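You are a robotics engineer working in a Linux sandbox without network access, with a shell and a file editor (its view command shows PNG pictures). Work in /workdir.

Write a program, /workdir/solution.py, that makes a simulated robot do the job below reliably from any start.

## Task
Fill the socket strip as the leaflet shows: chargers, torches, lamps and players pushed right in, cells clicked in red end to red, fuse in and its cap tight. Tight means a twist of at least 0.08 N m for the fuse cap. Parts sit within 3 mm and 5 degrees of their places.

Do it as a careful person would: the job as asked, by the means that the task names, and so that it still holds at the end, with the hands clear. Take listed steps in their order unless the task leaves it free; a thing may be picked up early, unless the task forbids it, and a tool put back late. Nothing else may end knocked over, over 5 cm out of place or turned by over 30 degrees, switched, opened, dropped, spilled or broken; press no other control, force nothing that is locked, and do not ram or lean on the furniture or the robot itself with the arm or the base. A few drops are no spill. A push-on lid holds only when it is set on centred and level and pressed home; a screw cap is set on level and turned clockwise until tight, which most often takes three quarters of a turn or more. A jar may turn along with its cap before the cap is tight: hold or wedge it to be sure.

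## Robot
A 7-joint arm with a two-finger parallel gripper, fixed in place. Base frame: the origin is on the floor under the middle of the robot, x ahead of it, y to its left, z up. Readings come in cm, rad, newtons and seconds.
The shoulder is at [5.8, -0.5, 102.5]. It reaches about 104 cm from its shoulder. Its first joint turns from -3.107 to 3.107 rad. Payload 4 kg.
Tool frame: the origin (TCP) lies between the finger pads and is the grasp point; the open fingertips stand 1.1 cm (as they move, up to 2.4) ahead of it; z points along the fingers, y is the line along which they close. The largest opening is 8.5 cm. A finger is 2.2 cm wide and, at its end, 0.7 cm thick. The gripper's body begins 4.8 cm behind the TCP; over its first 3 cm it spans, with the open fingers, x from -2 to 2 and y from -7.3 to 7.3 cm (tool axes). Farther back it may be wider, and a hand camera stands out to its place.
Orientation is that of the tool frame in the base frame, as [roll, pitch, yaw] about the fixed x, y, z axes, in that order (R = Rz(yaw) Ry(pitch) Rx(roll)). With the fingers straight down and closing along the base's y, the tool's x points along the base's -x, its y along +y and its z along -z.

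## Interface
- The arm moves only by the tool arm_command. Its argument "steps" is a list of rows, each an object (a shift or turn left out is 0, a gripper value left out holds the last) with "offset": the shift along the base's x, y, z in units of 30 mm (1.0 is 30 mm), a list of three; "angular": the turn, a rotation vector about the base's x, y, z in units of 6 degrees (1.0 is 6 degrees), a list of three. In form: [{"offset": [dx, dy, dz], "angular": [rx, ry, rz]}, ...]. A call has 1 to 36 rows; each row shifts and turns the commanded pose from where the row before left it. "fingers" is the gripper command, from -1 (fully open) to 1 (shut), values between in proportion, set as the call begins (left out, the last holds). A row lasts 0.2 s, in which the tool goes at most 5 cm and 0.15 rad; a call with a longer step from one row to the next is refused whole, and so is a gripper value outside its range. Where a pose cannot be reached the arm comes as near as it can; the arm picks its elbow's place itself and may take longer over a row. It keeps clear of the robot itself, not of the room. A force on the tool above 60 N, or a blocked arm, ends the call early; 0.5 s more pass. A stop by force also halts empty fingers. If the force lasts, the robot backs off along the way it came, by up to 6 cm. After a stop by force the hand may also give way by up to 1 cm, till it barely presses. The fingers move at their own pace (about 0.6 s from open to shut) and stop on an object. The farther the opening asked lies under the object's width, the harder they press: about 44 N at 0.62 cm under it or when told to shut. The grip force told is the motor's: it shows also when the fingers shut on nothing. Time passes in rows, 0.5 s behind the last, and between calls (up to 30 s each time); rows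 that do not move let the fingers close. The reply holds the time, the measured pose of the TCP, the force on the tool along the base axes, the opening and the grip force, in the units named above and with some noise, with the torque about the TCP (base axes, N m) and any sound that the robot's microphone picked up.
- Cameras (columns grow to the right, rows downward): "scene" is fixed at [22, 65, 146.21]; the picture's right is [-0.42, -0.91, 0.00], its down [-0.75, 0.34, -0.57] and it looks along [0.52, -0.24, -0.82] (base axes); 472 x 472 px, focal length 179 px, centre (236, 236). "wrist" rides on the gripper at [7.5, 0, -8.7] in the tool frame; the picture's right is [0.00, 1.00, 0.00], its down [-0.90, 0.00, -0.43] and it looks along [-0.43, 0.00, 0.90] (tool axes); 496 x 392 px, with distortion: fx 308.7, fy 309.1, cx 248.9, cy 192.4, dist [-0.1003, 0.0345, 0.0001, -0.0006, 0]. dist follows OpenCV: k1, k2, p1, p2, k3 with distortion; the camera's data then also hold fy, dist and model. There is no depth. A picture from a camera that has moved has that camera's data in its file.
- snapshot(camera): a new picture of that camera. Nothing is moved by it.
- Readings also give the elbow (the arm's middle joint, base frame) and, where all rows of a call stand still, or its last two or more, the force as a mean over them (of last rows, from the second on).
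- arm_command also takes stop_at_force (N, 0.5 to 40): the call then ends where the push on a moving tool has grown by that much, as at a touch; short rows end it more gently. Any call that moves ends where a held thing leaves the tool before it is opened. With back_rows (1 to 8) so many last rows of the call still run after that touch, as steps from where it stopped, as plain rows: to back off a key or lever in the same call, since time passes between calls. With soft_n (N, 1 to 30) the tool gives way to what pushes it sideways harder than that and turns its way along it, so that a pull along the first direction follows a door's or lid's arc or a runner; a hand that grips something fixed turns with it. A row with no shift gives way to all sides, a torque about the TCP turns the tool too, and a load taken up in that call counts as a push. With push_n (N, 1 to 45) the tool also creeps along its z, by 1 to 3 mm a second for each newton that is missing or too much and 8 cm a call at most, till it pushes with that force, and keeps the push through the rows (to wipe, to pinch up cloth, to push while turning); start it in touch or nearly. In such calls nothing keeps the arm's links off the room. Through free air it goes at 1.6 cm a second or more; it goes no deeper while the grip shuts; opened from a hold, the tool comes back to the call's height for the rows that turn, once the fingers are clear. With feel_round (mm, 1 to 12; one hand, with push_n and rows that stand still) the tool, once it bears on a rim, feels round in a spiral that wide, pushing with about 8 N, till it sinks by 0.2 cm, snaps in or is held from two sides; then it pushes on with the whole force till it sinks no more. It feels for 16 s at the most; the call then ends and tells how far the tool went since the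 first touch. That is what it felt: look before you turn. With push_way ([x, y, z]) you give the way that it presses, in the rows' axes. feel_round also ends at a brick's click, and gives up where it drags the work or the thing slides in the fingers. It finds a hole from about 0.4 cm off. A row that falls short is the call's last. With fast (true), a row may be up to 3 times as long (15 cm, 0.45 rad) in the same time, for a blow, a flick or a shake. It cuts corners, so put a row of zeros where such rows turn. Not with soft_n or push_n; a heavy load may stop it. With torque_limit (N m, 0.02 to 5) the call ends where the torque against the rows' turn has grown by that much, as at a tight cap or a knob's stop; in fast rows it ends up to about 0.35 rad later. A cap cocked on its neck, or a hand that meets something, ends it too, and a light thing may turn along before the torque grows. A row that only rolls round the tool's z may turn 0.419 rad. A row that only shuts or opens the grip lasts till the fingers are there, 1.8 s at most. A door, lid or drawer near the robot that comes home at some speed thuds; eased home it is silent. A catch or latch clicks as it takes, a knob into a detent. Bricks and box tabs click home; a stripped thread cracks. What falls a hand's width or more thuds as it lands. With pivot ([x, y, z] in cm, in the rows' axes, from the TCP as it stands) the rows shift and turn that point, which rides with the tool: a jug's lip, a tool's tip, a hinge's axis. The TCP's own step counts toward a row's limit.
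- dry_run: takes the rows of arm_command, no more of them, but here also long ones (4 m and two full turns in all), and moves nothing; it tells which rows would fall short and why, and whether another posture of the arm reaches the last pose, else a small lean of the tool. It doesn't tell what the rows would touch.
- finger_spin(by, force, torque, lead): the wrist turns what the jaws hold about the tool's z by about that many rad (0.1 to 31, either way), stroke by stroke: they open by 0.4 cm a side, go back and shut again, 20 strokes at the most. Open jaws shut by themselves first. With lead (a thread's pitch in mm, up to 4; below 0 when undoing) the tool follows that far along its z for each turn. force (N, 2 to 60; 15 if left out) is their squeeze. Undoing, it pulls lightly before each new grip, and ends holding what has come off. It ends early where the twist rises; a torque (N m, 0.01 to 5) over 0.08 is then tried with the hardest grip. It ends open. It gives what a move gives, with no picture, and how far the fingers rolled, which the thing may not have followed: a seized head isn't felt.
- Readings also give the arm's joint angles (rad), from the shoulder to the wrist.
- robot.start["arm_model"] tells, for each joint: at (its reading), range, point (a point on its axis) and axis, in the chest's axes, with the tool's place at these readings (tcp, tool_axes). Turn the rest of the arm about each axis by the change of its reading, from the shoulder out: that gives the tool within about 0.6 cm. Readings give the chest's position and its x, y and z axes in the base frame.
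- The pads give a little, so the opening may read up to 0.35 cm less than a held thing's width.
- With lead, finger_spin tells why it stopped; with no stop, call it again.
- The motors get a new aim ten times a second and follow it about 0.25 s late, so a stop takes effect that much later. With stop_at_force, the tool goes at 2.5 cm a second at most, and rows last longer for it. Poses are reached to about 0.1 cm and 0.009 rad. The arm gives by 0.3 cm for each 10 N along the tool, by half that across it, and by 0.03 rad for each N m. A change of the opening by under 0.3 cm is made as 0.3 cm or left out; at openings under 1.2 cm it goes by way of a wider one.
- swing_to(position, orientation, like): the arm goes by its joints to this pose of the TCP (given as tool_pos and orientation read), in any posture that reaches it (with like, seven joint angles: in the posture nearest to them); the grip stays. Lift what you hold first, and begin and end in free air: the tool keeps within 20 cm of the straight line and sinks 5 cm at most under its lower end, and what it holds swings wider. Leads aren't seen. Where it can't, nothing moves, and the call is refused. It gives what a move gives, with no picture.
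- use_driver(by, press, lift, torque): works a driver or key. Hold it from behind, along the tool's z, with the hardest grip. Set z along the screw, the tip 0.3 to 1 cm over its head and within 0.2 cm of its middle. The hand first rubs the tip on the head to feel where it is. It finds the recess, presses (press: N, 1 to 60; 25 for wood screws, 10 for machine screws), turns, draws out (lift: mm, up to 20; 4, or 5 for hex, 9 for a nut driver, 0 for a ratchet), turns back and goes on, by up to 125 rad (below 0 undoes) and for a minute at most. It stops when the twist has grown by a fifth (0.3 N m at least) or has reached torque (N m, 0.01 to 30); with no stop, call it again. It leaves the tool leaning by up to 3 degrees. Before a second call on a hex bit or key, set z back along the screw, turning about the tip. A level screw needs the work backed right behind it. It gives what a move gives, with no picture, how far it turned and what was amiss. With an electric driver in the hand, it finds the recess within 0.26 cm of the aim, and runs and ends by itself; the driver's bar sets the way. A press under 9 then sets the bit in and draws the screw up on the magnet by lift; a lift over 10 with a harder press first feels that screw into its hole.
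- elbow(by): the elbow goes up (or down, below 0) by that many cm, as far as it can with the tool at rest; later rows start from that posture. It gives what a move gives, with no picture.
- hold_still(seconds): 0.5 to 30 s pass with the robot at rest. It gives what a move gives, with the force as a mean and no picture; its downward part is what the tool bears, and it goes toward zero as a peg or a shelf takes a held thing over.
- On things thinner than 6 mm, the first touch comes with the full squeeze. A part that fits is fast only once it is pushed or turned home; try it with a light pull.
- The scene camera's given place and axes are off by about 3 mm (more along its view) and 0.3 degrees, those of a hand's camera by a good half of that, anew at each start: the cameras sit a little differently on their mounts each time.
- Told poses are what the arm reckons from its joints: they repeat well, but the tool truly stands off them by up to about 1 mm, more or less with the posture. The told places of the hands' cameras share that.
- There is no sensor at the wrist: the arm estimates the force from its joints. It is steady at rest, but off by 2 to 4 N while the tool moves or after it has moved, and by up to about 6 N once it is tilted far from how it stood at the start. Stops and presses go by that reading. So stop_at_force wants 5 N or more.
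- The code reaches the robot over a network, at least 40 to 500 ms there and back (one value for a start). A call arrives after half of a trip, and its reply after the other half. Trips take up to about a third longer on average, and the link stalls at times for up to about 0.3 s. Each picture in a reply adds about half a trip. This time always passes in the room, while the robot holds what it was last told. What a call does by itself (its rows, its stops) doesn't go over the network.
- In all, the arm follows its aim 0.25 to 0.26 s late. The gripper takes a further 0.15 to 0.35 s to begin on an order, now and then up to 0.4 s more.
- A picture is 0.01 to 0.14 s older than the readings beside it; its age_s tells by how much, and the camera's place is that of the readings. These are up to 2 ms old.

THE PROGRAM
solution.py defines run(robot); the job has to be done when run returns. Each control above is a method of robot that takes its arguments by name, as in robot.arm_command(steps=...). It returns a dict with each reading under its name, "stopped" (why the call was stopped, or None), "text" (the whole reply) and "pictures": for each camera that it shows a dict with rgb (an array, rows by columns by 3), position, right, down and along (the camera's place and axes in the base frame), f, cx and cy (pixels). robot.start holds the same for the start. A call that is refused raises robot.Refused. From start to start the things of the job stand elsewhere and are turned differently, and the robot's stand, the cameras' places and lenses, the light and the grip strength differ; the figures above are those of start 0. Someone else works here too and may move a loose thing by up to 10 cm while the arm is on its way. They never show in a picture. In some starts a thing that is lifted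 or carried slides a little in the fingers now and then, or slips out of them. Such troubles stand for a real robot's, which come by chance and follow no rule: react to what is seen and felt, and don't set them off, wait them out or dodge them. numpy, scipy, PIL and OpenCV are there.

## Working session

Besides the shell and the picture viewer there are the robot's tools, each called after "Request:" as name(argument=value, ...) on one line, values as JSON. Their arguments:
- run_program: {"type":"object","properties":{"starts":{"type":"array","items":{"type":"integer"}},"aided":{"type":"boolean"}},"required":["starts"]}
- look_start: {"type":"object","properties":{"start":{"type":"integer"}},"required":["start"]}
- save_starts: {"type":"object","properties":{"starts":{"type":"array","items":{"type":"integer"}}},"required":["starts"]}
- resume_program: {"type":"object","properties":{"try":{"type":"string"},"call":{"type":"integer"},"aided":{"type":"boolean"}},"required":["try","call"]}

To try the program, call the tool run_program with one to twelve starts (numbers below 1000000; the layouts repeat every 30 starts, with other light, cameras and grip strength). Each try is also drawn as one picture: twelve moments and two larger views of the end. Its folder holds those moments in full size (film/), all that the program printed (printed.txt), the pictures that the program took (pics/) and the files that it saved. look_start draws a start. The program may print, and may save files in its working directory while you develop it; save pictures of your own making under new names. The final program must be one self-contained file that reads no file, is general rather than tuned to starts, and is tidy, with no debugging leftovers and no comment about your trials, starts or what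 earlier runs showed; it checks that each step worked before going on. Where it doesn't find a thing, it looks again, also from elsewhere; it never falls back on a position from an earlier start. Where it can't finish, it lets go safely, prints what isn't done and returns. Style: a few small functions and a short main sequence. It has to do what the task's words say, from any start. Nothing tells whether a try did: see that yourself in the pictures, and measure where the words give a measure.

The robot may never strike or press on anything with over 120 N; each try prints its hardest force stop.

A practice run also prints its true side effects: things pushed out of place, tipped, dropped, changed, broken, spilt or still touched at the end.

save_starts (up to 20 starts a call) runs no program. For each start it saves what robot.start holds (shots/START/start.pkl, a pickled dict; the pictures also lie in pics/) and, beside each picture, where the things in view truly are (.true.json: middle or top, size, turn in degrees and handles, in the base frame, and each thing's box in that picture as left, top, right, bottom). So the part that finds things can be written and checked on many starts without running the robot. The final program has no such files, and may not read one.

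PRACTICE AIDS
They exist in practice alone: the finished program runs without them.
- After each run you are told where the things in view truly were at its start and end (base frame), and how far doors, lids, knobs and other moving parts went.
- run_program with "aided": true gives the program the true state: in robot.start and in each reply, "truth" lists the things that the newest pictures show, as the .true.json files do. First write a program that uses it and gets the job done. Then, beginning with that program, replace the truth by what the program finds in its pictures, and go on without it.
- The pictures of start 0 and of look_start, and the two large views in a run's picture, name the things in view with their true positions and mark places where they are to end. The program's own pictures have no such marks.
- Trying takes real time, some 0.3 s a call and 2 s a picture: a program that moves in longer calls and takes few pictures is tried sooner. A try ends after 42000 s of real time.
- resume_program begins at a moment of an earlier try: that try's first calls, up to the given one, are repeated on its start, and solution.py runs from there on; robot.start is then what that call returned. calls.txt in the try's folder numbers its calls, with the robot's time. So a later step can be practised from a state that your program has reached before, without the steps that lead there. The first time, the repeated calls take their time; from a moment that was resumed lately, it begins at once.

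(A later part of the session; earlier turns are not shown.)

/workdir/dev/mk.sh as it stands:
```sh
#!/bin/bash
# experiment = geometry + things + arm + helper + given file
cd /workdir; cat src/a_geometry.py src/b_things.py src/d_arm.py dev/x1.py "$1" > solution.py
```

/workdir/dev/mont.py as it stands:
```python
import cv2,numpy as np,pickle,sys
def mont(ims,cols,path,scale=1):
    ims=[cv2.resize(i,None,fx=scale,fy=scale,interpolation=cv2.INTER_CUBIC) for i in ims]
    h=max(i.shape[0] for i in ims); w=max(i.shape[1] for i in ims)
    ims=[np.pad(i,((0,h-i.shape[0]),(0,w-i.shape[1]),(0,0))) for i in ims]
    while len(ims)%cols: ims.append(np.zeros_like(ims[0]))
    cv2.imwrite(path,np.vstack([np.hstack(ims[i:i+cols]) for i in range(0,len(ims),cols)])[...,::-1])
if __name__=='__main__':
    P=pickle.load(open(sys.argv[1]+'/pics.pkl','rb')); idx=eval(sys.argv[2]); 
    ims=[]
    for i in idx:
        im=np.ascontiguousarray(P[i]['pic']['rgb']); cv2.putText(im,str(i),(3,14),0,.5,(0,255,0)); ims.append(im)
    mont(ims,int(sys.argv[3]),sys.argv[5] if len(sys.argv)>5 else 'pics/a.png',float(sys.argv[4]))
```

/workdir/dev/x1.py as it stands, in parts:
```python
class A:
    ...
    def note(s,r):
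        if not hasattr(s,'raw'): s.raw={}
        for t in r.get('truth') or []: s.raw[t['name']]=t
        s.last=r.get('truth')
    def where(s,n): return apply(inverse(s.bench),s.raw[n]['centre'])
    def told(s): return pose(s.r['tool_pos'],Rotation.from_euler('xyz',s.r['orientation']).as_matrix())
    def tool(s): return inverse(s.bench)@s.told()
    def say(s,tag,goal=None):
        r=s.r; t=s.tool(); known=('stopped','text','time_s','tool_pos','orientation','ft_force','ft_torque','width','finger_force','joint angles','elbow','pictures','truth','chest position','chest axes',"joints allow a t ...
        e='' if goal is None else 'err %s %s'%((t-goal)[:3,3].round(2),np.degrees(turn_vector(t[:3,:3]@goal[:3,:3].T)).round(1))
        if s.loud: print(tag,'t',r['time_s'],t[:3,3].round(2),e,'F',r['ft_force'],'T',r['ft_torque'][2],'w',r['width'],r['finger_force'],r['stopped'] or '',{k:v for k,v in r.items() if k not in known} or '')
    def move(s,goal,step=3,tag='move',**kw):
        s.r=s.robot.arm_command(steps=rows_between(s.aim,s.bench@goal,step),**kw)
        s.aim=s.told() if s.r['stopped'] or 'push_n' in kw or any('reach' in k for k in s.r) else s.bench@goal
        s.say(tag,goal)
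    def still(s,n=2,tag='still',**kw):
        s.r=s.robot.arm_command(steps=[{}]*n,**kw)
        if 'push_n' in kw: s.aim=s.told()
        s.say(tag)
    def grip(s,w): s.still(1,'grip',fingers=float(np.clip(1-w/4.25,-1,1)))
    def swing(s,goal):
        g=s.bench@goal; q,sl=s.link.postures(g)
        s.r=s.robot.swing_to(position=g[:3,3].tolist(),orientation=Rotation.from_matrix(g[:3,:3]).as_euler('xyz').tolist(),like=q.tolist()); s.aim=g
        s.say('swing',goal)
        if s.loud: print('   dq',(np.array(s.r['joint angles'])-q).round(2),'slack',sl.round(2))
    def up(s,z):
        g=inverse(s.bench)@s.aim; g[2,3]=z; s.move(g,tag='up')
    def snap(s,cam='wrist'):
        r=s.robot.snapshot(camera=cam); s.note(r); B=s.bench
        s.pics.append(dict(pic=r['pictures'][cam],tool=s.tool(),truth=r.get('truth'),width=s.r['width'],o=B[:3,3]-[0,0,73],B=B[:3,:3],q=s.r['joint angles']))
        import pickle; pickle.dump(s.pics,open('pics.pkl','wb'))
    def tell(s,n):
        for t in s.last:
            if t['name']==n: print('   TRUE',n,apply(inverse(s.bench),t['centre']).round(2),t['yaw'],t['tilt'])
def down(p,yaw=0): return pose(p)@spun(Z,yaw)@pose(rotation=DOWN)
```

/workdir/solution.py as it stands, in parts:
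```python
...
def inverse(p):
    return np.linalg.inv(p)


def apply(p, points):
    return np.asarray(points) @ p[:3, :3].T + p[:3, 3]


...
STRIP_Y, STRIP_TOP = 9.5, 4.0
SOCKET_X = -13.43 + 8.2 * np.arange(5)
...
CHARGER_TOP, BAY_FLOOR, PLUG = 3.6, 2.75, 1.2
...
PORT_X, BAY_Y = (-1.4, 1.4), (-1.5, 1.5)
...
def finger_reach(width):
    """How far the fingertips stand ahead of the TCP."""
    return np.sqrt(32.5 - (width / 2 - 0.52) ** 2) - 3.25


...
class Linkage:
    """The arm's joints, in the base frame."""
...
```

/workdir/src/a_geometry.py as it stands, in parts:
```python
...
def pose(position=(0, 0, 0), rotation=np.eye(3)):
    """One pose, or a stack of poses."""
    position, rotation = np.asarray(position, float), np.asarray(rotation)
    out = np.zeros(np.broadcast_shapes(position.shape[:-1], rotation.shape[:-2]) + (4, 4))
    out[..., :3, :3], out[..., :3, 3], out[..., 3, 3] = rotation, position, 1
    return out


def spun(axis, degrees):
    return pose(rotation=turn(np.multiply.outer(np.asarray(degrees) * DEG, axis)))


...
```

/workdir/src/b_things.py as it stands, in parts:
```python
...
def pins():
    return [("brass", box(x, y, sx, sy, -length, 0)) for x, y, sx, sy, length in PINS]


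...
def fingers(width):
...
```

View /workdir/pics/a.png

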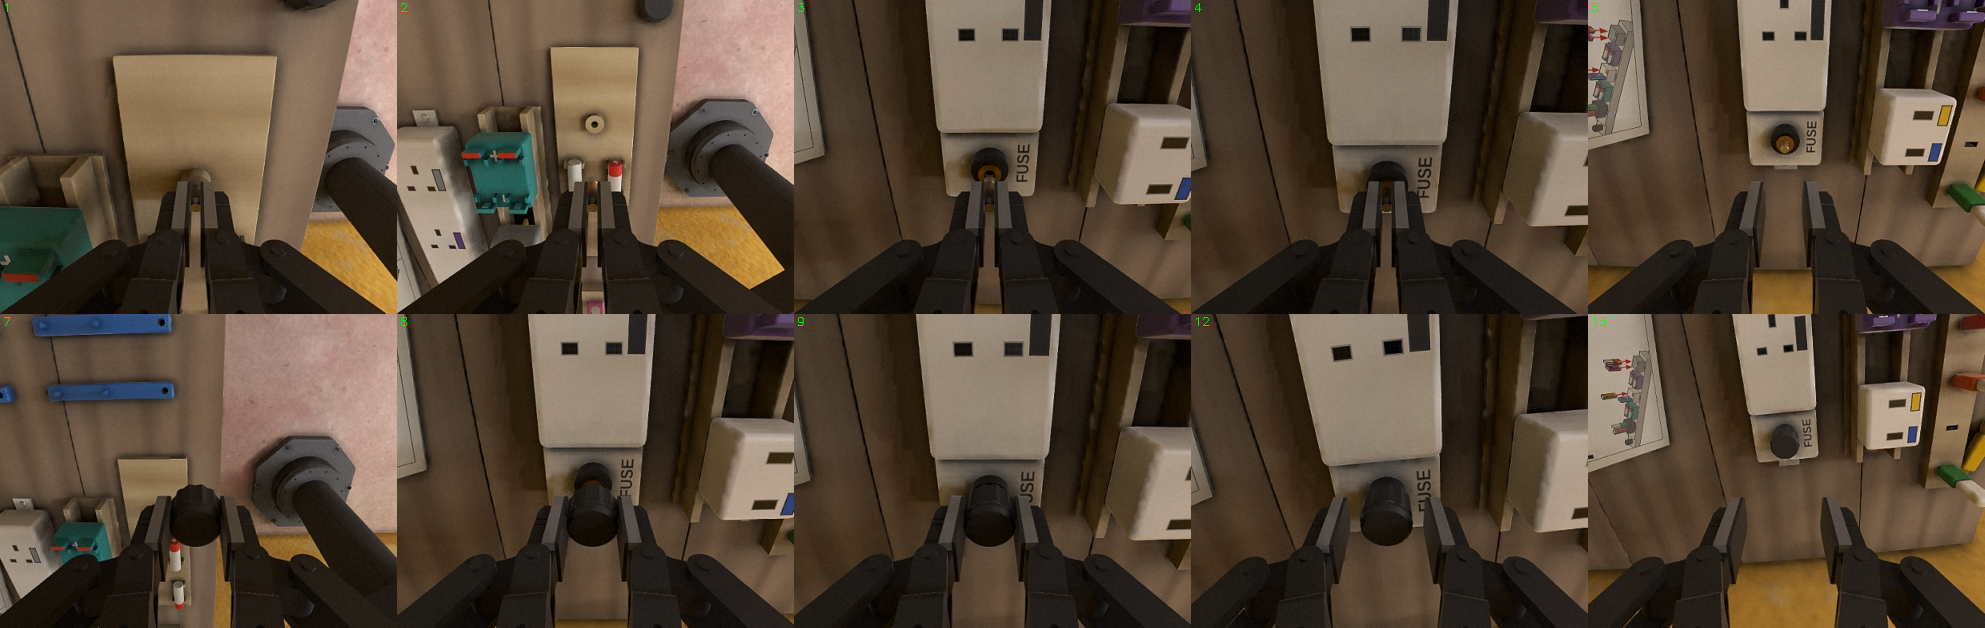

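```bash
cd /workdir
cat > dev/e2.py <<'E'
def run(robot):
    a=A(robot)
    def quiet(f,*x,**k): a.loud=False; f(*x,**k); a.loud=True
    def pick(p,z,w,name,yaw=0):
        quiet(a.swing,down([p[0],p[1],20],yaw)); quiet(a.grip,w+1.6); quiet(a.move,down([p[0],p[1],z+2],yaw)); quiet(a.move,down([p[0],p[1],z],yaw),stop_at_force=6); a.grip(0); quiet(a.up,20); a.snap()
    for name,k,w,off in (('black usb charger',0,4.8,(0,0)),('teal cell charger',1,5.2,(.2,.15)),('white usb charger',2,4.8,(-.12,0))):
        print(name); c=a.where(name); z=3.9+finger_reach(w); pick(c,z,w,name)
        x,y=SOCKET_X[k]+off[0],STRIP_Y+off[1]; zs=z+1
        quiet(a.swing,down([x,y,20])); quiet(a.move,down([x,y,zs+3])); a.snap(); a.tell(name)
        a.move(down([x,y,zs]),stop_at_force=6); a.snap(); a.tell(name)
        if k==0:
            a.move(down([x,y,zs-1]),stop_at_force=20); a.snap(); a.tell(name)
            a.move(down([x,y,zs-1]),stop_at_force=40); a.snap(); a.tell(name)
        else:
            a.still(3,'feel',push_n=40,feel_round=4); a.snap(); a.tell(name)
        a.still(5,'push',push_n=45); a.snap(); a.tell(name)
        a.grip(w+1.6); a.up(20); a.snap(); a.tell(name)
    print('cell'); c=[9.41,-6.24]; z=1.2+finger_reach(1.44); pick(c,z,1.2,'')
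    x,y=SOCKET_X[1],STRIP_Y+1.5; zs=z+(4+BAY_FLOOR+.72-1.87)
    def cell():
        for t in a.last:
            p=apply(inverse(a.bench),t['centre'])
            if 'rech' in t['name'] and p[1]>5: print('   TRUE',p.round(2),t['yaw'],t['tilt'])
    quiet(a.swing,down([x,y,20])); quiet(a.move,down([x,y,zs+2.5])); a.snap(); cell()
    a.move(down([x,y,zs]),stop_at_force=6); a.snap(); cell()
    a.still(5,'push',push_n=35); a.snap(); cell()
    a.grip(2.2); a.up(20); a.snap(); cell()
    for name,k,j,w,off,yaw in (('blue usb player',2,0,2.5,(0,0),0),('green usb lamp',0,1,2.0,(.15,.1),180)):
        print(name); c=a.where(name); z=1.9+1.0+finger_reach(w); pick(c,z,w,name)
        x,y=SOCKET_X[k]+PORT_X[j]+off[0],STRIP_Y+off[1]; zs=z+7.6-1.9
        quiet(a.swing,down([x,y,22],yaw)); quiet(a.move,down([x,y,zs+2],yaw)); a.snap(); a.tell(name)
        a.move(down([x,y,zs],yaw),stop_at_force=6); a.snap(); a.tell(name)
        a.still(3,'feel',push_n=30,feel_round=4); a.snap(); a.tell(name)
        a.grip(w+1.2); a.up(24); a.snap(); a.tell(name)
E
sed -i "s/r\['stopped'\] or '',{k:v for k,v in r.items() if k not in known} or ''/(r['stopped'] or '')[:110],{k:v for k,v in r.items() if k not in known and 'stopped' not in k and k!='mean force'} or ''/" dev/x1.py; dev/mk.sh dev/e2.py
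```

```text
(no output)
```

Request:
run_program(starts=[1], aided=true)

```text
start 1: the program ran to its end; ended at 200 s after 110 calls; force stops 0; side effects: none; picture: runs/009_start1/film.png
truly, at the start (base frame, cm): fuse middle [62.9, 11.3, 75.1], turned -45.0 degrees; black usb charger middle [51.7, 34.5, 76.7], turned -45.0 degrees; red usb torch middle [36.0, 38.2, 77.1], turned -45.0 degrees; green usb lamp middle [25.4, 48.8, 77.7], turned -45.0 degrees; teal cell charger middle [66.4, 19.9, 76.9], turned -45.0 degrees; rechargeable cell middle [53.9, 23.5, 74.9], turned -45.0 degrees; rechargeable cell middle [50.7, 20.3, 74.9], turned 135.0 degrees; white usb charger middle [37.0, 49.2, 76.7], turned -45.0 degrees; blue usb player middle [39.6, 34.7, 76.9], turned -45.0 degrees; yellow usb torch middle [23.7, 44.7, 73.8], turned 117.0 degrees; purple cell charger middle [44.3, 41.9, 76.9], turned -45.0 degrees; rechargeable cell middle [59.8, 17.4, 74.9], turned 135.0 degrees; rechargeable cell middle [56.8, 14.4, 74.9], turned -45.0 degrees; grey usb charger middle [59.1, 27.2, 76.7], turned -45.0 degrees; pink usb player middle [43.1, 31.1, 76.9], turned -45.0 degrees; orange usb lamp middle [32.5, 41.7, 77.7], turned -45.0 degrees
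truly, at the end (base frame, cm): black usb charger middle [49.0, 50.7, 77.7], turned -45.0 degrees; red usb torch middle [36.0, 38.2, 77.1], turned -45.0 degrees; green usb lamp middle [50.0, 49.7, 83.8], turned 135.0 degrees; teal cell charger middle [54.7, 45.0, 77.9], turned -45.0 degrees; rechargeable cell middle [53.8, 23.5, 74.9], turned -45.0 degrees; rechargeable cell middle [50.7, 20.3, 74.9], turned 135.0 degrees; white usb charger middle [60.6, 39.1, 77.7], turned -45.0 degrees; blue usb player middle [59.6, 40.1, 83.0], turned -45.0 degrees; yellow usb torch middle [23.7, 44.7, 73.8], turned 117.0 degrees; purple cell charger middle [44.3, 41.9, 76.9], turned -45.0 degrees; rechargeable cell middle [59.8, 17.4, 74.9], turned 135.0 degrees; rechargeable cell middle [56.8, 14.4, 74.9], turned -45.0 degrees; grey usb charger middle [59.2, 27.2, 76.7], turned -45.0 degrees; pink usb player middle [43.1, 31.1, 76.9], turned -45.0 degrees; orange usb lamp middle [32.5, 41.7, 77.7], turned -45.0 degrees; fuse cap middle [66.6, 0.3, 74.1], turned 45.0 degrees
] [-0.2 -0.  -0.1] F [1.3, 0.1, -0.3] T 0.14 w 6.44 0.1  
   TRUE white usb charger [3.12 9.53 4.7 ] -45.0 0
cell
grip t 112.4 [ 9.45 -6.12  4.98]  F [-0.9, -0.1, 5.3] T 0.04 w 0.0 36.8  
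move t 122.4 [-5.26 11.01  9.24] err [-0.03  0.01 -0.01] [-0.1 -0.   0. ] F [1.5, 0.7, -1.8] T 0.17 w 0.0 37.0  
push t 125.0 [-5.25 11.03  9.19]  F [-10.8, -9.9, 33.4] T 0.07 w 0.0 40.3  
grip t 128.4 [-5.23 11.14  9.24]  F [0.5, -0.1, 0.5] T -0.1 w 2.2 0.1  
up t 130.1 [-5.23 10.97 17.38] err [ 0.03 -0.06 -2.62] [-0.1 -0.  -0. ] F [-0.1, -0.9, -1.0] T 0.1 w 2.2 0.0  
blue usb player
grip t 141.2 [-8.61 -8.47  5.34]  F [0.7, 1.1, -0.3] T 0.07 w 2.48 50.1  
   TRUE blue usb player [ 1.56  9.53 11.3 ] -45.0 0
move t 151.3 [ 1.66  9.53 12.38] err [0.09 0.03 1.38] [ 0.2 -0.  -0. ] F [1.5, -1.1, 1.6] T -0.02 w 2.48 49.7 stopped in row 1: the force on the tool changed by as much as was asked; the commanded pose now lies on the ro 
   TRUE blue usb player [ 1.7   9.53 10.7 ] -45.0 0
feel t 157.9 [ 1.68  9.56 11.59]  F [0.2, 0.3, 1.6] T 0.03 w 2.48 49.3 stopped in row 3: it sank and bears again, or is held from two sides; the commanded pose is now the measured o {'the tool went since the first touch': [0.02, 0.01, -0.7], 'heard': 'snap'}
   TRUE blue usb player [ 1.7   9.53 10.  ] -45.0 0
grip t 159.9 [ 1.68  9.62 11.56]  F [-0.5, 0.5, -1.0] T 0.06 w 3.64 0.0  
up t 161.9 [ 1.74  9.58 23.86] err [ 0.06  0.02 -0.14] [0. 0. 0.] F [0.1, -0.9, -0.4] T -0.02 w 3.64 0.0  
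   TRUE blue usb player [ 1.7   9.53 10.  ] -45.0 0
green usb lamp
grip t 172.4 [-28.57  -8.49   5.35]  F [0.3, 1.1, 0.3] T 0.24 w 2.0 49.5  
   TRUE green usb lamp [-11.8   9.6  12.2] 135.0 0
move t 190.0 [-11.91   9.62  12.42] err [-0.03  0.02  1.39] [-0.  -0.1 -0.1] F [0.9, -0.3, -0.4] T -0.03 w 2.0 49.5 stopped in row 1: the force on the tool changed by as much as was asked; the commanded pose now lies on the ro 
   TRUE green usb lamp [-11.94   9.6   11.6 ] 135.0 0
feel t 195.0 [-11.92   9.53  11.52]  F [0.0, 1.1, 3.4] T 0.2 w 2.0 49.5 stopped in row 3: it sank and bears again, or is held from two sides; the commanded pose is now the measured o {'the tool went since the first touch': [-0.08, -0.09, -0.85], 'heard': 'snap'}
   TRUE green usb lamp [-11.87   9.53  10.8 ] 135.0 0
grip t 197.1 [-11.87   9.59  11.49]  F [0.0, 0.0, -0.8] T 0.1 w 3.16 0.1  
up t 199.0 [-11.91   9.54  23.99] err [ 0.01  0.01 -0.01] [0.  0.1 0. ] F [0.8, 1.6, -2.4] T 0.15 w 3.16 0.2  
   TRUE green usb lamp [-11.87   9.53  10.8 ] 135.0 0
```

```bash
cd /workdir; cat runs/009_start1/printed.txt | cut -c1-420
```

```text
black usb charger
grip t 16.6 [ 0.06 -0.    6.08]  F [0.9, 0.2, -0.1] T 0.04 w 4.8 49.4  
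   TRUE black usb charger [-13.43   9.53   7.6 ] -45.0 0
move t 26.1 [-13.34   9.53   8.21] err [0.09 0.03 1.18] [-0. -0.  0.] F [1.1, -0.2, 0.3] T 0.04 w 4.8 49.2 stopped in row 1: the force on the tool changed by as much as was asked; the commanded pose now lies on the ro 
   TRUE black usb charger [-13.29   9.53   5.8 ] -45.0 0
move t 28.4 [-13.34   9.52   7.53] err [0.09 0.02 1.5 ] [ 0.1 -0.1 -0.1] F [-1.1, -5.1, 19.3] T 0.12 w 4.8 49.7  
   TRUE black usb charger [-13.29   9.53   5.1 ] -45.0 0
move t 30.1 [-13.34   9.52   7.53] err [0.09 0.02 1.5 ] [ 0.1 -0.  -0.1] F [-1.1, -5.1, 19.4] T 0.12 w 4.8 49.5  
   TRUE black usb charger [-13.29   9.53   5.1 ] -45.0 0
push t 32.7 [-13.34   9.53   6.93]  F [-8.8, -14.1, 42.3] T 0.22 w 4.8 49.5  {'heard': 'snap'}
   TRUE black usb charger [-13.29   9.53   4.7 ] -45.0 0
grip t 35.7 [-13.36   9.53   6.93]  F [0.0, 1.4, 0.6] T 0.15 w 6.44 0.0  
up t 37.5 [-13.51   9.46  16.82] err [-0.17 -0.07 -3.18] [-0.  -0.1 -0. ] F [2.0, 0.3, -0.5] T 0.05 w 6.44 0.0  
   TRUE black usb charger [-13.29   9.53   4.7 ] -45.0 0
teal cell charger
grip t 48.1 [20.8   0.04  5.94]  F [1.2, -0.2, 1.2] T -0.04 w 5.19 49.5  
   TRUE teal cell charger [-5.08  9.67  7.9 ] -45.0 0
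move t 57.2 [-5.17  9.56  8.89] err [-0.14 -0.09  1.93] [-0.1  0.1  0. ] F [-0.7, 0.8, -2.0] T 0.02 w 5.19 49.5 stopped in row 1: the force on the tool changed by as much as was asked; the commanded pose now lies on the ro 
   TRUE teal cell charger [-5.16  9.6   6.8 ] -45.0 0
feel t 62.1 [-5.22  9.52  6.91]  F [-1.0, -1.7, -0.8] T -0.01 w 5.19 49.2 stopped in row 3: it sank and bears again, or is held from two sides; the commanded pose is now the measured o {'the tool went since the first touch': [-0.08, 0.01, -1.51], 'heard': 'snap'}
   TRUE teal cell charger [-5.23  9.53  4.9 ] -45.0 0
push t 64.6 [-5.22  9.54  6.9 ]  F [-14.6, -12.4, 37.8] T -0.01 w 5.19 50.3  
   TRUE teal cell charger [-5.23  9.53  4.9 ] -45.0 0
grip t 67.7 [-5.21  9.53  6.89]  F [0.8, 0.0, -1.4] T 0.13 w 6.8 0.0  
up t 69.5 [-5.23  9.55 17.06] err [-0.01  0.01 -2.94] [-0.2 -0.  -0. ] F [1.7, 0.3, -2.3] T 0.15 w 6.8 0.1  
   TRUE teal cell charger [-5.23  9.53  4.9 ] -45.0 0
white usb charger
grip t 79.4 [-20.72  -0.05   6.06]  F [-0.7, 0.7, 1.1] T 0.21 w 4.8 49.9  
   TRUE white usb charger [2.83 9.53 7.3 ] -45.0 0
move t 88.4 [2.8 9.5 9.7] err [-0.05 -0.    2.67] [ 0.  -0.  -0.1] F [0.6, -0.6, 0.1] T 0.15 w 4.8 49.8 stopped in row 1: the force on the tool changed by as much as was asked; the commanded pose now lies on the ro 
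   TRUE white usb charger [2.83 9.53 6.9 ] -45.0 0
feel t 94.2 [3.06 9.53 7.38]  F [0.5, -0.5, 3.8] T 0.17 w 4.8 50.0 stopped in row 3: it sank and bears again, or is held from two sides; the commanded pose is now the measured o {'the tool went since the first touch': [0.17, -0.17, -2.29], 'heard': 'snap'}
   TRUE white usb charger [3.12 9.53 4.7 ] -45.0 0
push t 96.8 [3.07 9.54 7.37]  F [-12.7, -10.6, 40.8] T 0.19 w 4.8 49.7  
   TRUE white usb charger [3.12 9.53 4.7 ] -45.0 0
grip t 99.8 [3.06 9.52 7.34]  F [0.9, 0.0, 1.1] T 0.21 w 6.44 0.0  
up t 101.6 [ 3.08  9.55 17.15] err [ 0.01  0.01 -2.85] [-0.2 -0.  -0.1] F [1.3, 0.1, -0.3] T 0.14 w 6.44 0.1  
   TRUE white usb charger [3.12 9.53 4.7 ] -45.0 0
cell
grip t 112.4 [ 9.45 -6.12  4.98]  F [-0.9, -0.1, 5.3] T 0.04 w 0.0 36.8  
move t 122.4 [-5.26 11.01  9.24] err [-0.03  0.01 -0.01] [-0.1 -0.   0. ] F [1.5, 0.7, -1.8] T 0.17 w 0.0 37.0  
push t 125.0 [-5.25 11.03  9.19]  F [-10.8, -9.9, 33.4] T 0.07 w 0.0 40.3  
grip t 128.4 [-5.23 11.14  9.24]  F [0.5, -0.1, 0.5] T -0.1 w 2.2 0.1  
up t 130.1 [-5.23 10.97 17.38] err [ 0.03 -0.06 -2.62] [-0.1 -0.  -0. ] F [-0.1, -0.9, -1.0] T 0.1 w 2.2 0.0  
blue usb player
grip t 141.2 [-8.61 -8.47  5.34]  F [0.7, 1.1, -0.3] T 0.07 w 2.48 50.1  
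   TRUE blue usb player [ 1.56  9.53 11.3 ] -45.0 0
move t 151.3 [ 1.66  9.53 12.38] err [0.09 0.03 1.38] [ 0.2 -0.  -0. ] F [1.5, -1.1, 1.6] T -0.02 w 2.48 49.7 stopped in row 1: the force on the tool changed by as much as was asked; the commanded pose now lies on the ro 
   TRUE blue usb player [ 1.7   9.53 10.7 ] -45.0 0
feel t 157.9 [ 1.68  9.56 11.59]  F [0.2, 0.3, 1.6] T 0.03 w 2.48 49.3 stopped in row 3: it sank and bears again, or is held from two sides; the commanded pose is now the measured o {'the tool went since the first touch': [0.02, 0.01, -0.7], 'heard': 'snap'}
   TRUE blue usb player [ 1.7   9.53 10.  ] -45.0 0
grip t 159.9 [ 1.68  9.62 11.56]  F [-0.5, 0.5, -1.0] T 0.06 w 3.64 0.0  
up t 161.9 [ 1.74  9.58 23.86] err [ 0.06  0.02 -0.14] [0. 0. 0.] F [0.1, -0.9, -0.4] T -0.02 w 3.64 0.0  
   TRUE blue usb player [ 1.7   9.53 10.  ] -45.0 0
green usb lamp
grip t 172.4 [-28.57  -8.49   5.35]  F [0.3, 1.1, 0.3] T 0.24 w 2.0 49.5  
   TRUE green usb lamp [-11.8   9.6  12.2] 135.0 0
move t 190.0 [-11.91   9.62  12.42] err [-0.03  0.02  1.39] [-0.  -0.1 -0.1] F [0.9, -0.3, -0.4] T -0.03 w 2.0 49.5 stopped in row 1: the force on the tool changed by as much as was asked; the commanded pose now lies on the ro 
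   TRUE green usb lamp [-11.94   9.6   11.6 ] 135.0 0
feel t 195.0 [-11.92   9.53  11.52]  F [0.0, 1.1, 3.4] T 0.2 w 2.0 49.5 stopped in row 3: it sank and bears again, or is held from two sides; the commanded pose is now the measured o {'the tool went since the first touch': [-0.08, -0.09, -0.85], 'heard': 'snap'}
   TRUE green usb lamp [-11.87   9.53  10.8 ] 135.0 0
grip t 197.1 [-11.87   9.59  11.49]  F [0.0, 0.0, -0.8] T 0.1 w 3.16 0.1  
up t 199.0 [-11.91   9.54  23.99] err [ 0.01  0.01 -0.01] [0.  0.1 0. ] F [0.8, 1.6, -2.4] T 0.15 w 3.16 0.2  
   TRUE green usb lamp [-11.87   9.53  10.8 ] 135.0 0
```

```bash
cd /workdir; sed -n 56,72p runs/009_start1/calls.txt | cut -c1-260; ls runs/009_start1 runs/009_start1/film; python dev/mont.py runs/009_start1 "[0,1,7,8,12,19,20,24,25,28]" 5 .8
```

```text
56 97.2 s snapshot
57 99.8 s arm_command
58 101.6 s arm_command
59 102.1 s snapshot
60 105.2 s swing_to
61 106.9 s arm_command
62 108.8 s arm_command
63 110.6 s arm_command
64 112.4 s arm_command
65 114.5 s arm_command
66 114.9 s snapshot
67 118.3 s swing_to
68 119.9 s arm_command
69 120.3 s snapshot
70 122.4 s arm_command
71 122.8 s snapshot
72 125.0 s arm_command
runs/009_start1:
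calls.txt
film
film.png
pics
pics.pkl
printed.txt
solution.py

runs/009_start1/film:
00_0s.png
01_17s.png
02_36s.png
03_46s.png
04_68s.png
05_79s.png
06_100s.png
07_112s.png
08_134s.png
09_151s.png
10_186s.png
11_200s.png
```

View /workdir/pics/a.png

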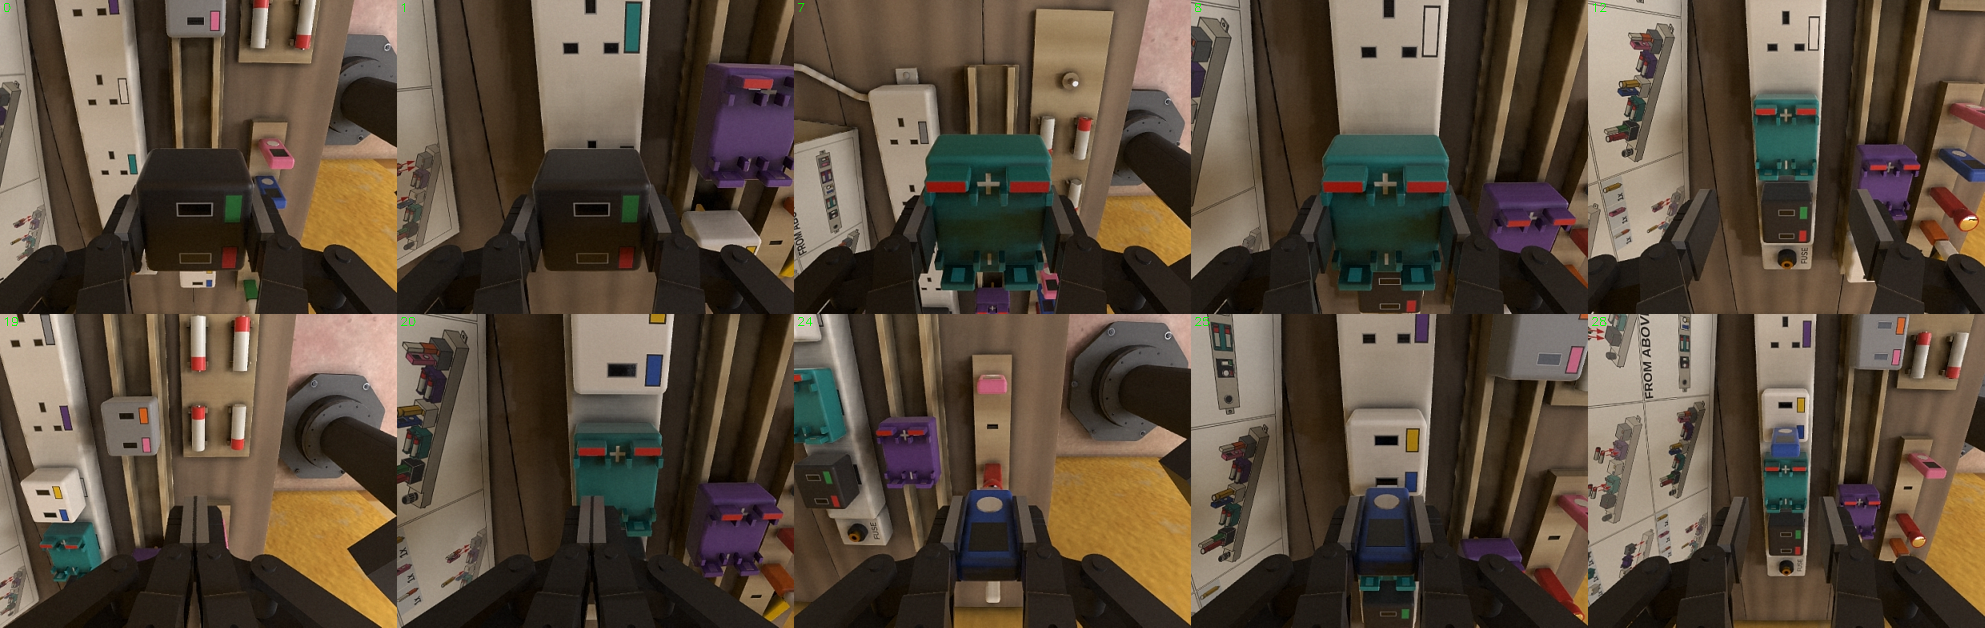

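```bash
cd /workdir
cat > dev/e3.py <<'E'
def run(robot):
    a=A.__new__(A); a.robot=robot; a.r=robot.start; a.pics=[]; a.link=Linkage(robot.start) if 'arm_model' in robot.start else None; a.note(robot.start)
    print(a.link, list(robot.start))
    a.bench=pose([43.1,31.1,73])@spun(Z,-45)@pose([3.6,8.5,0]); a.aim=a.told(); a.loud=False
    for w in (2.4,5.5):
        a.grip(w)
        for d in (1.7,2.0,2.5,3.0,3.5):
            y=11.9+w/2+d; r=finger_reach(w)
            a.up(14); a.move(down([3.05,y,14])); a.move(down([3.05,y,r+6])); a.move(down([3.05,y,r+.4]),step=.25,stop_at_force=5)
            print(w,d,'depth',round(7.6-(a.tool()[2,3]-r),2),a.r['ft_force'],bool(a.r['stopped']))
        a.up(14)
    def cell():
        for t in a.last:
            p=apply(inverse(a.bench),t['centre'])
            if 'rech' in t['name'] and p[1]>5: print('   TRUE',p.round(2),t['yaw'],t['tilt'])
    for c,by,off in (([17.9,-10.62],1.5,0),([17.9,-6.38],-1.5,.2)):
        yaw=0 if by>0 else 180
        z=1.3+finger_reach(1.44); a.up(18); a.swing(down([*c,18],yaw)); a.grip(2.4); a.move(down([*c,z+2],yaw)); a.loud=True; a.move(down([*c,z],yaw),stop_at_force=6); a.grip(0); a.loud=False; a.up(18); a.snap()
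        x,y=SOCKET_X[1]+off,STRIP_Y+by; zs=z+(4+BAY_FLOOR+.72-1.87)
        a.swing(down([x,y,18])); a.move(down([x,y,zs+2.5])); a.snap(); cell(); a.loud=True
        a.move(down([x,y,zs]),stop_at_force=6); a.snap(); cell()
        a.still(3,'feel',push_n=35,feel_round=3); a.snap(); cell()
        a.grip(2.0); a.loud=False; a.up(16); a.snap(); cell()
E
dev/mk.sh dev/e3.py
```

```text
(no output)
```

Request:
resume_program(try="009_start1", call=58, aided=true)

```text
start 1: the program ran to its end; ended at 297 s after 80 calls; force stops 0; side effects: none; picture: runs/010_start1/film.png
truly, at the start (base frame, cm): fuse middle [62.9, 11.3, 75.1], turned -45.0 degrees; black usb charger middle [51.7, 34.5, 76.7], turned -45.0 degrees; red usb torch middle [36.0, 38.2, 77.1], turned -45.0 degrees; green usb lamp middle [25.4, 48.8, 77.7], turned -45.0 degrees; teal cell charger middle [66.4, 19.9, 76.9], turned -45.0 degrees; rechargeable cell middle [53.9, 23.5, 74.9], turned -45.0 degrees; rechargeable cell middle [50.7, 20.3, 74.9], turned 135.0 degrees; white usb charger middle [37.0, 49.2, 76.7], turned -45.0 degrees; blue usb player middle [39.6, 34.7, 76.9], turned -45.0 degrees; yellow usb torch middle [23.7, 44.7, 73.8], turned 117.0 degrees; purple cell charger middle [44.3, 41.9, 76.9], turned -45.0 degrees; rechargeable cell middle [59.8, 17.4, 74.9], turned 135.0 degrees; rechargeable cell middle [56.8, 14.4, 74.9], turned -45.0 degrees; grey usb charger middle [59.1, 27.2, 76.7], turned -45.0 degrees; pink usb player middle [43.1, 31.1, 76.9], turned -45.0 degrees; orange usb lamp middle [32.5, 41.7, 77.7], turned -45.0 degrees
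truly, at the end (base frame, cm): black usb charger middle [49.0, 50.7, 77.7], turned -45.0 degrees; red usb torch middle [36.0, 38.2, 77.1], turned -45.0 degrees; green usb lamp middle [25.4, 48.8, 77.7], turned -45.0 degrees; teal cell charger middle [54.7, 45.0, 77.9], turned -45.0 degrees; rechargeable cell middle [50.7, 20.3, 74.9], turned 135.0 degrees; white usb charger middle [60.6, 39.1, 77.7], turned -45.0 degrees; blue usb player middle [39.6, 34.7, 76.9], turned -45.0 degrees; yellow usb torch middle [23.7, 44.7, 73.8], turned 117.0 degrees; purple cell charger middle [44.3, 41.9, 76.9], turned -45.0 degrees; rechargeable cell middle [53.7, 44.0, 80.5], turned -45.0 degrees; rechargeable cell middle [55.8, 46.1, 80.5], turned -45.0 degrees; grey usb charger middle [59.1, 27.2, 76.7], turned -45.0 degrees; pink usb player middle [43.1, 31.1, 76.9], turned -45.0 degrees; orange usb lamp middle [32.5, 41.7, 77.7], turned -45.0 degrees; fuse cap middle [66.6, 0.3, 74.1], turned 45.0 degrees; leaflet middle [71.9, 55.7, 86.3], turned -54.0 degrees
<<run_path>.Linkage object at 0x7f0752004980> ['stopped', 'text', 'time_s', 'tool_pos', 'orientation', 'ft_force', 'ft_torque', 'width', 'finger_force', 'joint angles', 'elbow', "joints allow a turn about the tool's z of", 'chest position', 'chest axes', 'truth', 'pictures', 'arm_model']
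2.4 1.7 depth 3.92 [-0.1, 0.7, 0.8] True
2.4 2.0 depth 4.08 [1.5, 0.1, 0.4] True
2.4 2.5 depth 4.29 [0.9, 0.7, -0.6] True
2.4 3.0 depth 4.4 [-0.5, 0.5, 0.7] True
2.4 3.5 depth 4.45 [-0.3, 2.3, -0.2] True
5.5 1.7 depth 0.79 [2.2, 0.5, 0.3] True
5.5 2.0 depth 0.88 [1.3, 0.2, -1.7] True
5.5 2.5 depth 3.4 [0.3, 2.2, 0.5] False
5.5 3.0 depth 2.36 [1.0, 0.3, -1.4] False
5.5 3.5 depth 1.25 [0.2, -0.1, -0.8] False
move t 202.9 [ 17.9  -10.64   3.72] err [-0.   -0.02 -0.03] [ 0.  -0.  -0.1] F [-0.5, 1.1, 0.7] T 0.22 w 2.44 0.1  
grip t 204.4 [ 17.9  -10.64   3.76]  F [-0.7, 1.0, 1.0] T 0.2 w 1.4 50.0  
   TRUE [-5.23 10.95 10.  ] -45.0 11
move t 214.3 [-5.25 11.02  9.36] err [-0.02  0.02  0.01] [ 0.  -0.  -0.2] F [-0.1, 1.5, 0.2] T -0.05 w 1.36 49.9  
   TRUE [-5.3  11.02  7.5 ] -45.0 11
feel t 231.6 [-5.16 10.97  9.24]  F [2.1, 0.7, -0.3] T 0.17 w 1.36 49.8 stopped in row 3: it sank and bears again, or is held from two sides; the commanded pose is now the measured o {'the tool went since the first touch': [0.03, -0.08, -0.11]}
   TRUE [-5.16 11.02  7.5 ] -45.0 12
grip t 233.7 [-5.17 10.99  9.22]  F [2.5, 1.3, 0.5] T 0.18 w 2.04 0.0  
   TRUE [-5.16 11.02  7.5 ] -45.0 11
move t 253.6 [17.83 -6.4   3.71] err [-0.07 -0.02 -0.04] [-0.1 -0.1 -0.1] F [0.4, 1.0, -0.7] T 0.1 w 2.44 0.1  
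grip t 255.2 [17.85 -6.36  3.75]  F [0.8, 2.0, -0.3] T 0.07 w 1.4 50.2  
   TRUE [-5.08  7.98 10.  ] -45.0 8
   TRUE [-5.16 11.02  7.5 ] -45.0 11
move t 273.1 [-5.11  8.01  9.36] err [-0.08  0.01  0.01] [0.2 0.2 0.2] F [-0.4, 1.7, 1.3] T 0.17 w 1.4 49.8  
   TRUE [-5.16  8.05  7.5 ] -45.0 9
   TRUE [-5.16 11.02  7.5 ] -45.0 11
feel t 291.2 [-5.26  8.08  9.31]  F [0.6, -10.4, 6.5] T 0.07 w 1.4 49.5  {'the tool went since the first touch': [-0.06, 0.18, -0.04]}
   TRUE [-5.3   8.05  7.5 ] -45.0 11
   TRUE [-5.16 11.02  7.5 ] -45.0 11
grip t 294.4 [-5.27  8.17  9.32]  F [1.6, 0.5, -2.1] T 0.04 w 2.04 0.0  
   TRUE [-5.23  8.12  7.5 ] -45.0 11
   TRUE [-5.23 11.09  7.5 ] -45.0 11
```

```bash
cd /workdir; tail -2 runs/010_start1/calls.txt; cat >> dev/x1.py <<'E'
def resumed(robot,pk=(43.1,31.1),yaw=-45):
    a=A.__new__(A); a.robot=robot; a.r=robot.start; a.pics=[]; a.link=Linkage(robot.start); a.note(robot.start)
    a.bench=pose([*pk,73])@spun(Z,yaw)@pose([3.6,8.5,0]); a.aim=a.told(); a.loud=False; return a
E
cat > dev/e4.py <<'E'
def run(robot):
    a=resumed(robot)
    def cell():
        for t in a.last:
            p=apply(inverse(a.bench),t['centre'])
            if 'rech' in t['name'] and p[1]>5: print('   TRUE',p.round(2),t['yaw'],t['tilt'])
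    x=SOCKET_X[1]; r=finger_reach(0)
    a.grip(0); a.move(down([x,11,8.2+r+1])); a.loud=True
    a.move(down([x,11,8.2+r-1]),stop_at_force=6)
    for i in range(5): a.move(down([x,11,8.2+r-.6*(i+1)]),step=.3)
    a.up(16); a.snap(); cell(); a.loud=False
    for y in (11,8):
        a.grip(2.0); a.move(down([x,y,12])); a.move(down([x,y,9.5])); a.loud=True; a.grip(0); a.move(down([x,y,10.3]),step=.2); a.snap(); cell(); a.move(down([x,y,9.5]),step=.2); a.grip(2); a.loud=False; a.up(14)
    a.up(20); a.swing(down([0,-19,14]))
    for yaw,w,ds in ((0,.6,(.9,1.2,1.6,2,2.5,3,4,5)),(0,2.4,(1.2,1.6,2,2.5,3,4,5)),(0,6.4,(.9,1.2,1.6,2,2.5,3,4)),(-89,2.4,(1.3,1.7,2.2,3,3.7,4.3))):
        a.grip(w); r=finger_reach(w); out=[]; z=3+r
        for d in ds:
            y=-16.5-d-(w/2 if yaw==0 else 0)
            a.move(down([0,y,z],yaw)); a.move(down([0,y,z-1.0],yaw)); a.move(down([0,y,z-9],yaw),step=.25,stop_at_force=5)
            out.append((d,round(r-a.tool()[2,3],2),bool(a.r['stopped']))); z=a.tool()[2,3]+1.5; a.up(z)
        print(yaw,w,out); a.up(6)
    a.up(14)
E
dev/mk.sh dev/e4.py
```

```text
137 295.9 s arm_command
138 296.4 s snapshot
```

Request:
resume_program(try="010_start1", call=138, aided=true)

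```text
start 1: the program ran to its end; ended at 533 s after 151 calls; force stops 0; side effects: none; picture: runs/011_start1/film.png
truly, at the start (base frame, cm): fuse middle [62.9, 11.3, 75.1], turned -45.0 degrees; black usb charger middle [51.7, 34.5, 76.7], turned -45.0 degrees; red usb torch middle [36.0, 38.2, 77.1], turned -45.0 degrees; green usb lamp middle [25.4, 48.8, 77.7], turned -45.0 degrees; teal cell charger middle [66.4, 19.9, 76.9], turned -45.0 degrees; rechargeable cell middle [53.9, 23.5, 74.9], turned -45.0 degrees; rechargeable cell middle [50.7, 20.3, 74.9], turned 135.0 degrees; white usb charger middle [37.0, 49.2, 76.7], turned -45.0 degrees; blue usb player middle [39.6, 34.7, 76.9], turned -45.0 degrees; yellow usb torch middle [23.7, 44.7, 73.8], turned 117.0 degrees; purple cell charger middle [44.3, 41.9, 76.9], turned -45.0 degrees; rechargeable cell middle [59.8, 17.4, 74.9], turned 135.0 degrees; rechargeable cell middle [56.8, 14.4, 74.9], turned -45.0 degrees; grey usb charger middle [59.1, 27.2, 76.7], turned -45.0 degrees; pink usb player middle [43.1, 31.1, 76.9], turned -45.0 degrees; orange usb lamp middle [32.5, 41.7, 77.7], turned -45.0 degrees
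truly, at the end (base frame, cm): black usb charger middle [49.0, 50.7, 77.7], turned -45.0 degrees; red usb torch middle [36.0, 38.2, 77.1], turned -45.0 degrees; teal cell charger middle [54.7, 45.0, 77.9], turned -45.0 degrees; rechargeable cell middle [53.9, 23.5, 74.9], turned -45.0 degrees; rechargeable cell middle [50.7, 20.3, 74.9], turned 135.0 degrees; white usb charger middle [60.6, 39.1, 77.7], turned -45.0 degrees; blue usb player middle [39.6, 34.7, 76.9], turned -45.0 degrees; yellow usb torch middle [23.7, 44.7, 73.8], turned 117.0 degrees; purple cell charger middle [44.3, 41.9, 76.9], turned -45.0 degrees; grey usb charger middle [59.1, 27.2, 76.7], turned -45.0 degrees; pink usb player middle [43.1, 31.1, 76.9], turned -45.0 degrees; orange usb lamp middle [32.5, 41.7, 77.7], turned -45.0 degrees; fuse cap middle [66.6, 0.3, 74.1], turned 45.0 degrees; hanger arm middle [75.9, 3.7, 73.9], turned 45.0 degrees
.01 0.09 0.52] [ 0.4 -0.1  0.1] F [0.0, -0.7, 7.6] T 0.14 w 0.0 39.5  
move t 299.1 [-5.25 11.21 10.57] err [-0.02  0.21  1.14] [ 0.5 -0.1  0.1] F [-0.6, -1.2, 13.7] T 0.09 w 0.0 35.9  
move t 300.5 [-5.26 11.24 10.58] err [-0.03  0.24  1.75] [ 0.9 -0.1  0.1] F [-1.9, -3.0, 20.7] T 0.09 w 0.0 35.7  
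move t 302.1 [-5.25 11.24 10.57] err [-0.02  0.24  2.34] [ 0.9 -0.1  0.2] F [-4.6, -5.5, 28.7] T 0.11 w 0.0 35.7  
move t 303.4 [-5.26 11.25 10.56] err [-0.03  0.25  2.93] [ 1.  -0.2  0.2] F [-7.4, -8.2, 36.8] T 0.11 w 0.0 35.5  
up t 304.9 [-5.25 10.99 16.04] err [-0.02 -0.01  0.04] [ 0.1 -0.1  0.1] F [-0.4, -0.1, -0.8] T -0.01 w 0.0 35.5  
   TRUE [-5.16  8.05  7.5 ] -45.0 11
   TRUE [-5.3  11.02  7.5 ] -45.0 11
grip t 311.0 [-5.25 10.97  9.47]  F [1.6, 0.5, -1.3] T 0.09 w 1.4 49.9  
move t 312.7 [-5.28 10.99 10.31] err [-0.05 -0.01  0.01] [ 0.1 -0.1  0.1] F [0.7, 0.3, -2.5] T -0.05 w 1.4 49.7  
   TRUE [-5.23  7.98  7.5 ] -45.0 11
   TRUE [-5.23 10.95  8.3 ] -45.0 11
move t 315.1 [-5.3  10.97  9.47] err [-0.07 -0.03 -0.03] [ 0.  -0.1  0.1] F [0.7, 0.3, -1.0] T -0.01 w 1.4 50.3  
grip t 316.8 [-5.3  10.97  9.47]  F [0.4, 0.0, -0.9] T -0.02 w 2.04 0.1  
grip t 323.5 [-5.25  7.97  9.48]  F [0.5, -0.2, -1.2] T -0.06 w 1.4 49.9  
move t 325.1 [-5.28  7.95 10.31] err [-0.05 -0.05  0.01] [ 0.  -0.1  0.1] F [0.0, -0.9, -2.7] T -0.04 w 1.4 49.5  
   TRUE [-5.23  7.98  8.3 ] -45.0 11
   TRUE [-5.23 10.95  7.5 ] -45.0 11
move t 327.4 [-5.3   7.96  9.49] err [-0.07 -0.04 -0.01] [ 0.  -0.1  0.1] F [1.6, -0.9, -0.9] T 0.07 w 1.4 49.6  
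grip t 329.0 [-5.3   7.96  9.49]  F [1.6, -0.9, -1.3] T 0.07 w 1.96 0.1  
0 0.6 [(0.9, np.float64(0.65), True), (1.2, np.float64(0.98), True), (1.6, np.float64(3.94), True), (2, np.float64(4.22), True), (2.5, np.float64(4.39), True), (3, np.float64(4.75), True), (4, np.float64(6.13), True), (5, np.float64(7.52), True)]
0 2.4 [(1.2, np.float64(0.95), True), (1.6, np.float64(3.71), True), (2, np.float64(4.09), True), (2.5, np.float64(4.37), True), (3, np.float64(4.88), True), (4, np.float64(6.47), True), (5, np.float64(8.67), True)]
0 6.4 [(0.9, np.float64(0.58), True), (1.2, np.float64(1.79), True), (1.6, np.float64(3.82), True), (2, np.float64(4.06), True), (2.5, np.float64(4.39), True), (3, np.float64(4.66), True), (4, np.float64(12.18), False)]
-89 2.4 [(1.3, np.float64(4.23), True), (1.7, np.float64(7.97), True), (2.2, np.float64(10.73), True), (3, np.float64(10.71), True), (3.7, np.float64(10.77), True), (4.3, np.float64(10.71), True)]
```

```bash
cd /workdir; head -3 runs/011_start1/printed.txt | cut -c1-300; ls pics runs/004_start1 runs/004_start1/pics runs/002_start1; python dev/mont.py runs/010_start1 "[0,1,2,3,4,9]" 3 1.3
```

```text
move t 296.2 [-5.21 11.03 10.59] err [0.02 0.03 0.96] [ 0.1 -0.1  0.1] F [0.8, 0.6, 0.3] T 0.07 w 0.0 35.6 stopped in row 1: the force on the tool changed by as much as was asked; the commanded pose now lies on the ro 
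move t 297.6 [-5.22 11.09 10.55] err [0.01 0.09 0.52] [ 0.4 -0.1  0.1] F [0.0, -0.7, 7.6] T 0.14 w 0.0 39.5  
move t 299.1 [-5.25 11.21 10.57] err [-0.02  0.21  1.14] [ 0.5 -0.1  0.1] F [-0.6, -1.2, 13.7] T 0.09 w 0.0 35.9  
pics:
a.png
b.png
m0.png
m1.png

runs/002_start1:
pics

runs/004_start1:
calls.txt
film
film.png
pics
pics.pkl
printed.txt
solution.py

runs/004_start1/pics:
000_scene.json
000_scene.png
000_wrist.json
000_wrist.png
002_wrist.json
002_wrist.png
005_wrist.json
005_wrist.png
007_wrist.json
007_wrist.png
010_wrist.json
010_wrist.png
012_wrist.json
012_wrist.png
015_wrist.json
015_wrist.png
017_wrist.json
017_wrist.png
019_wrist.json
019_wrist.png
```

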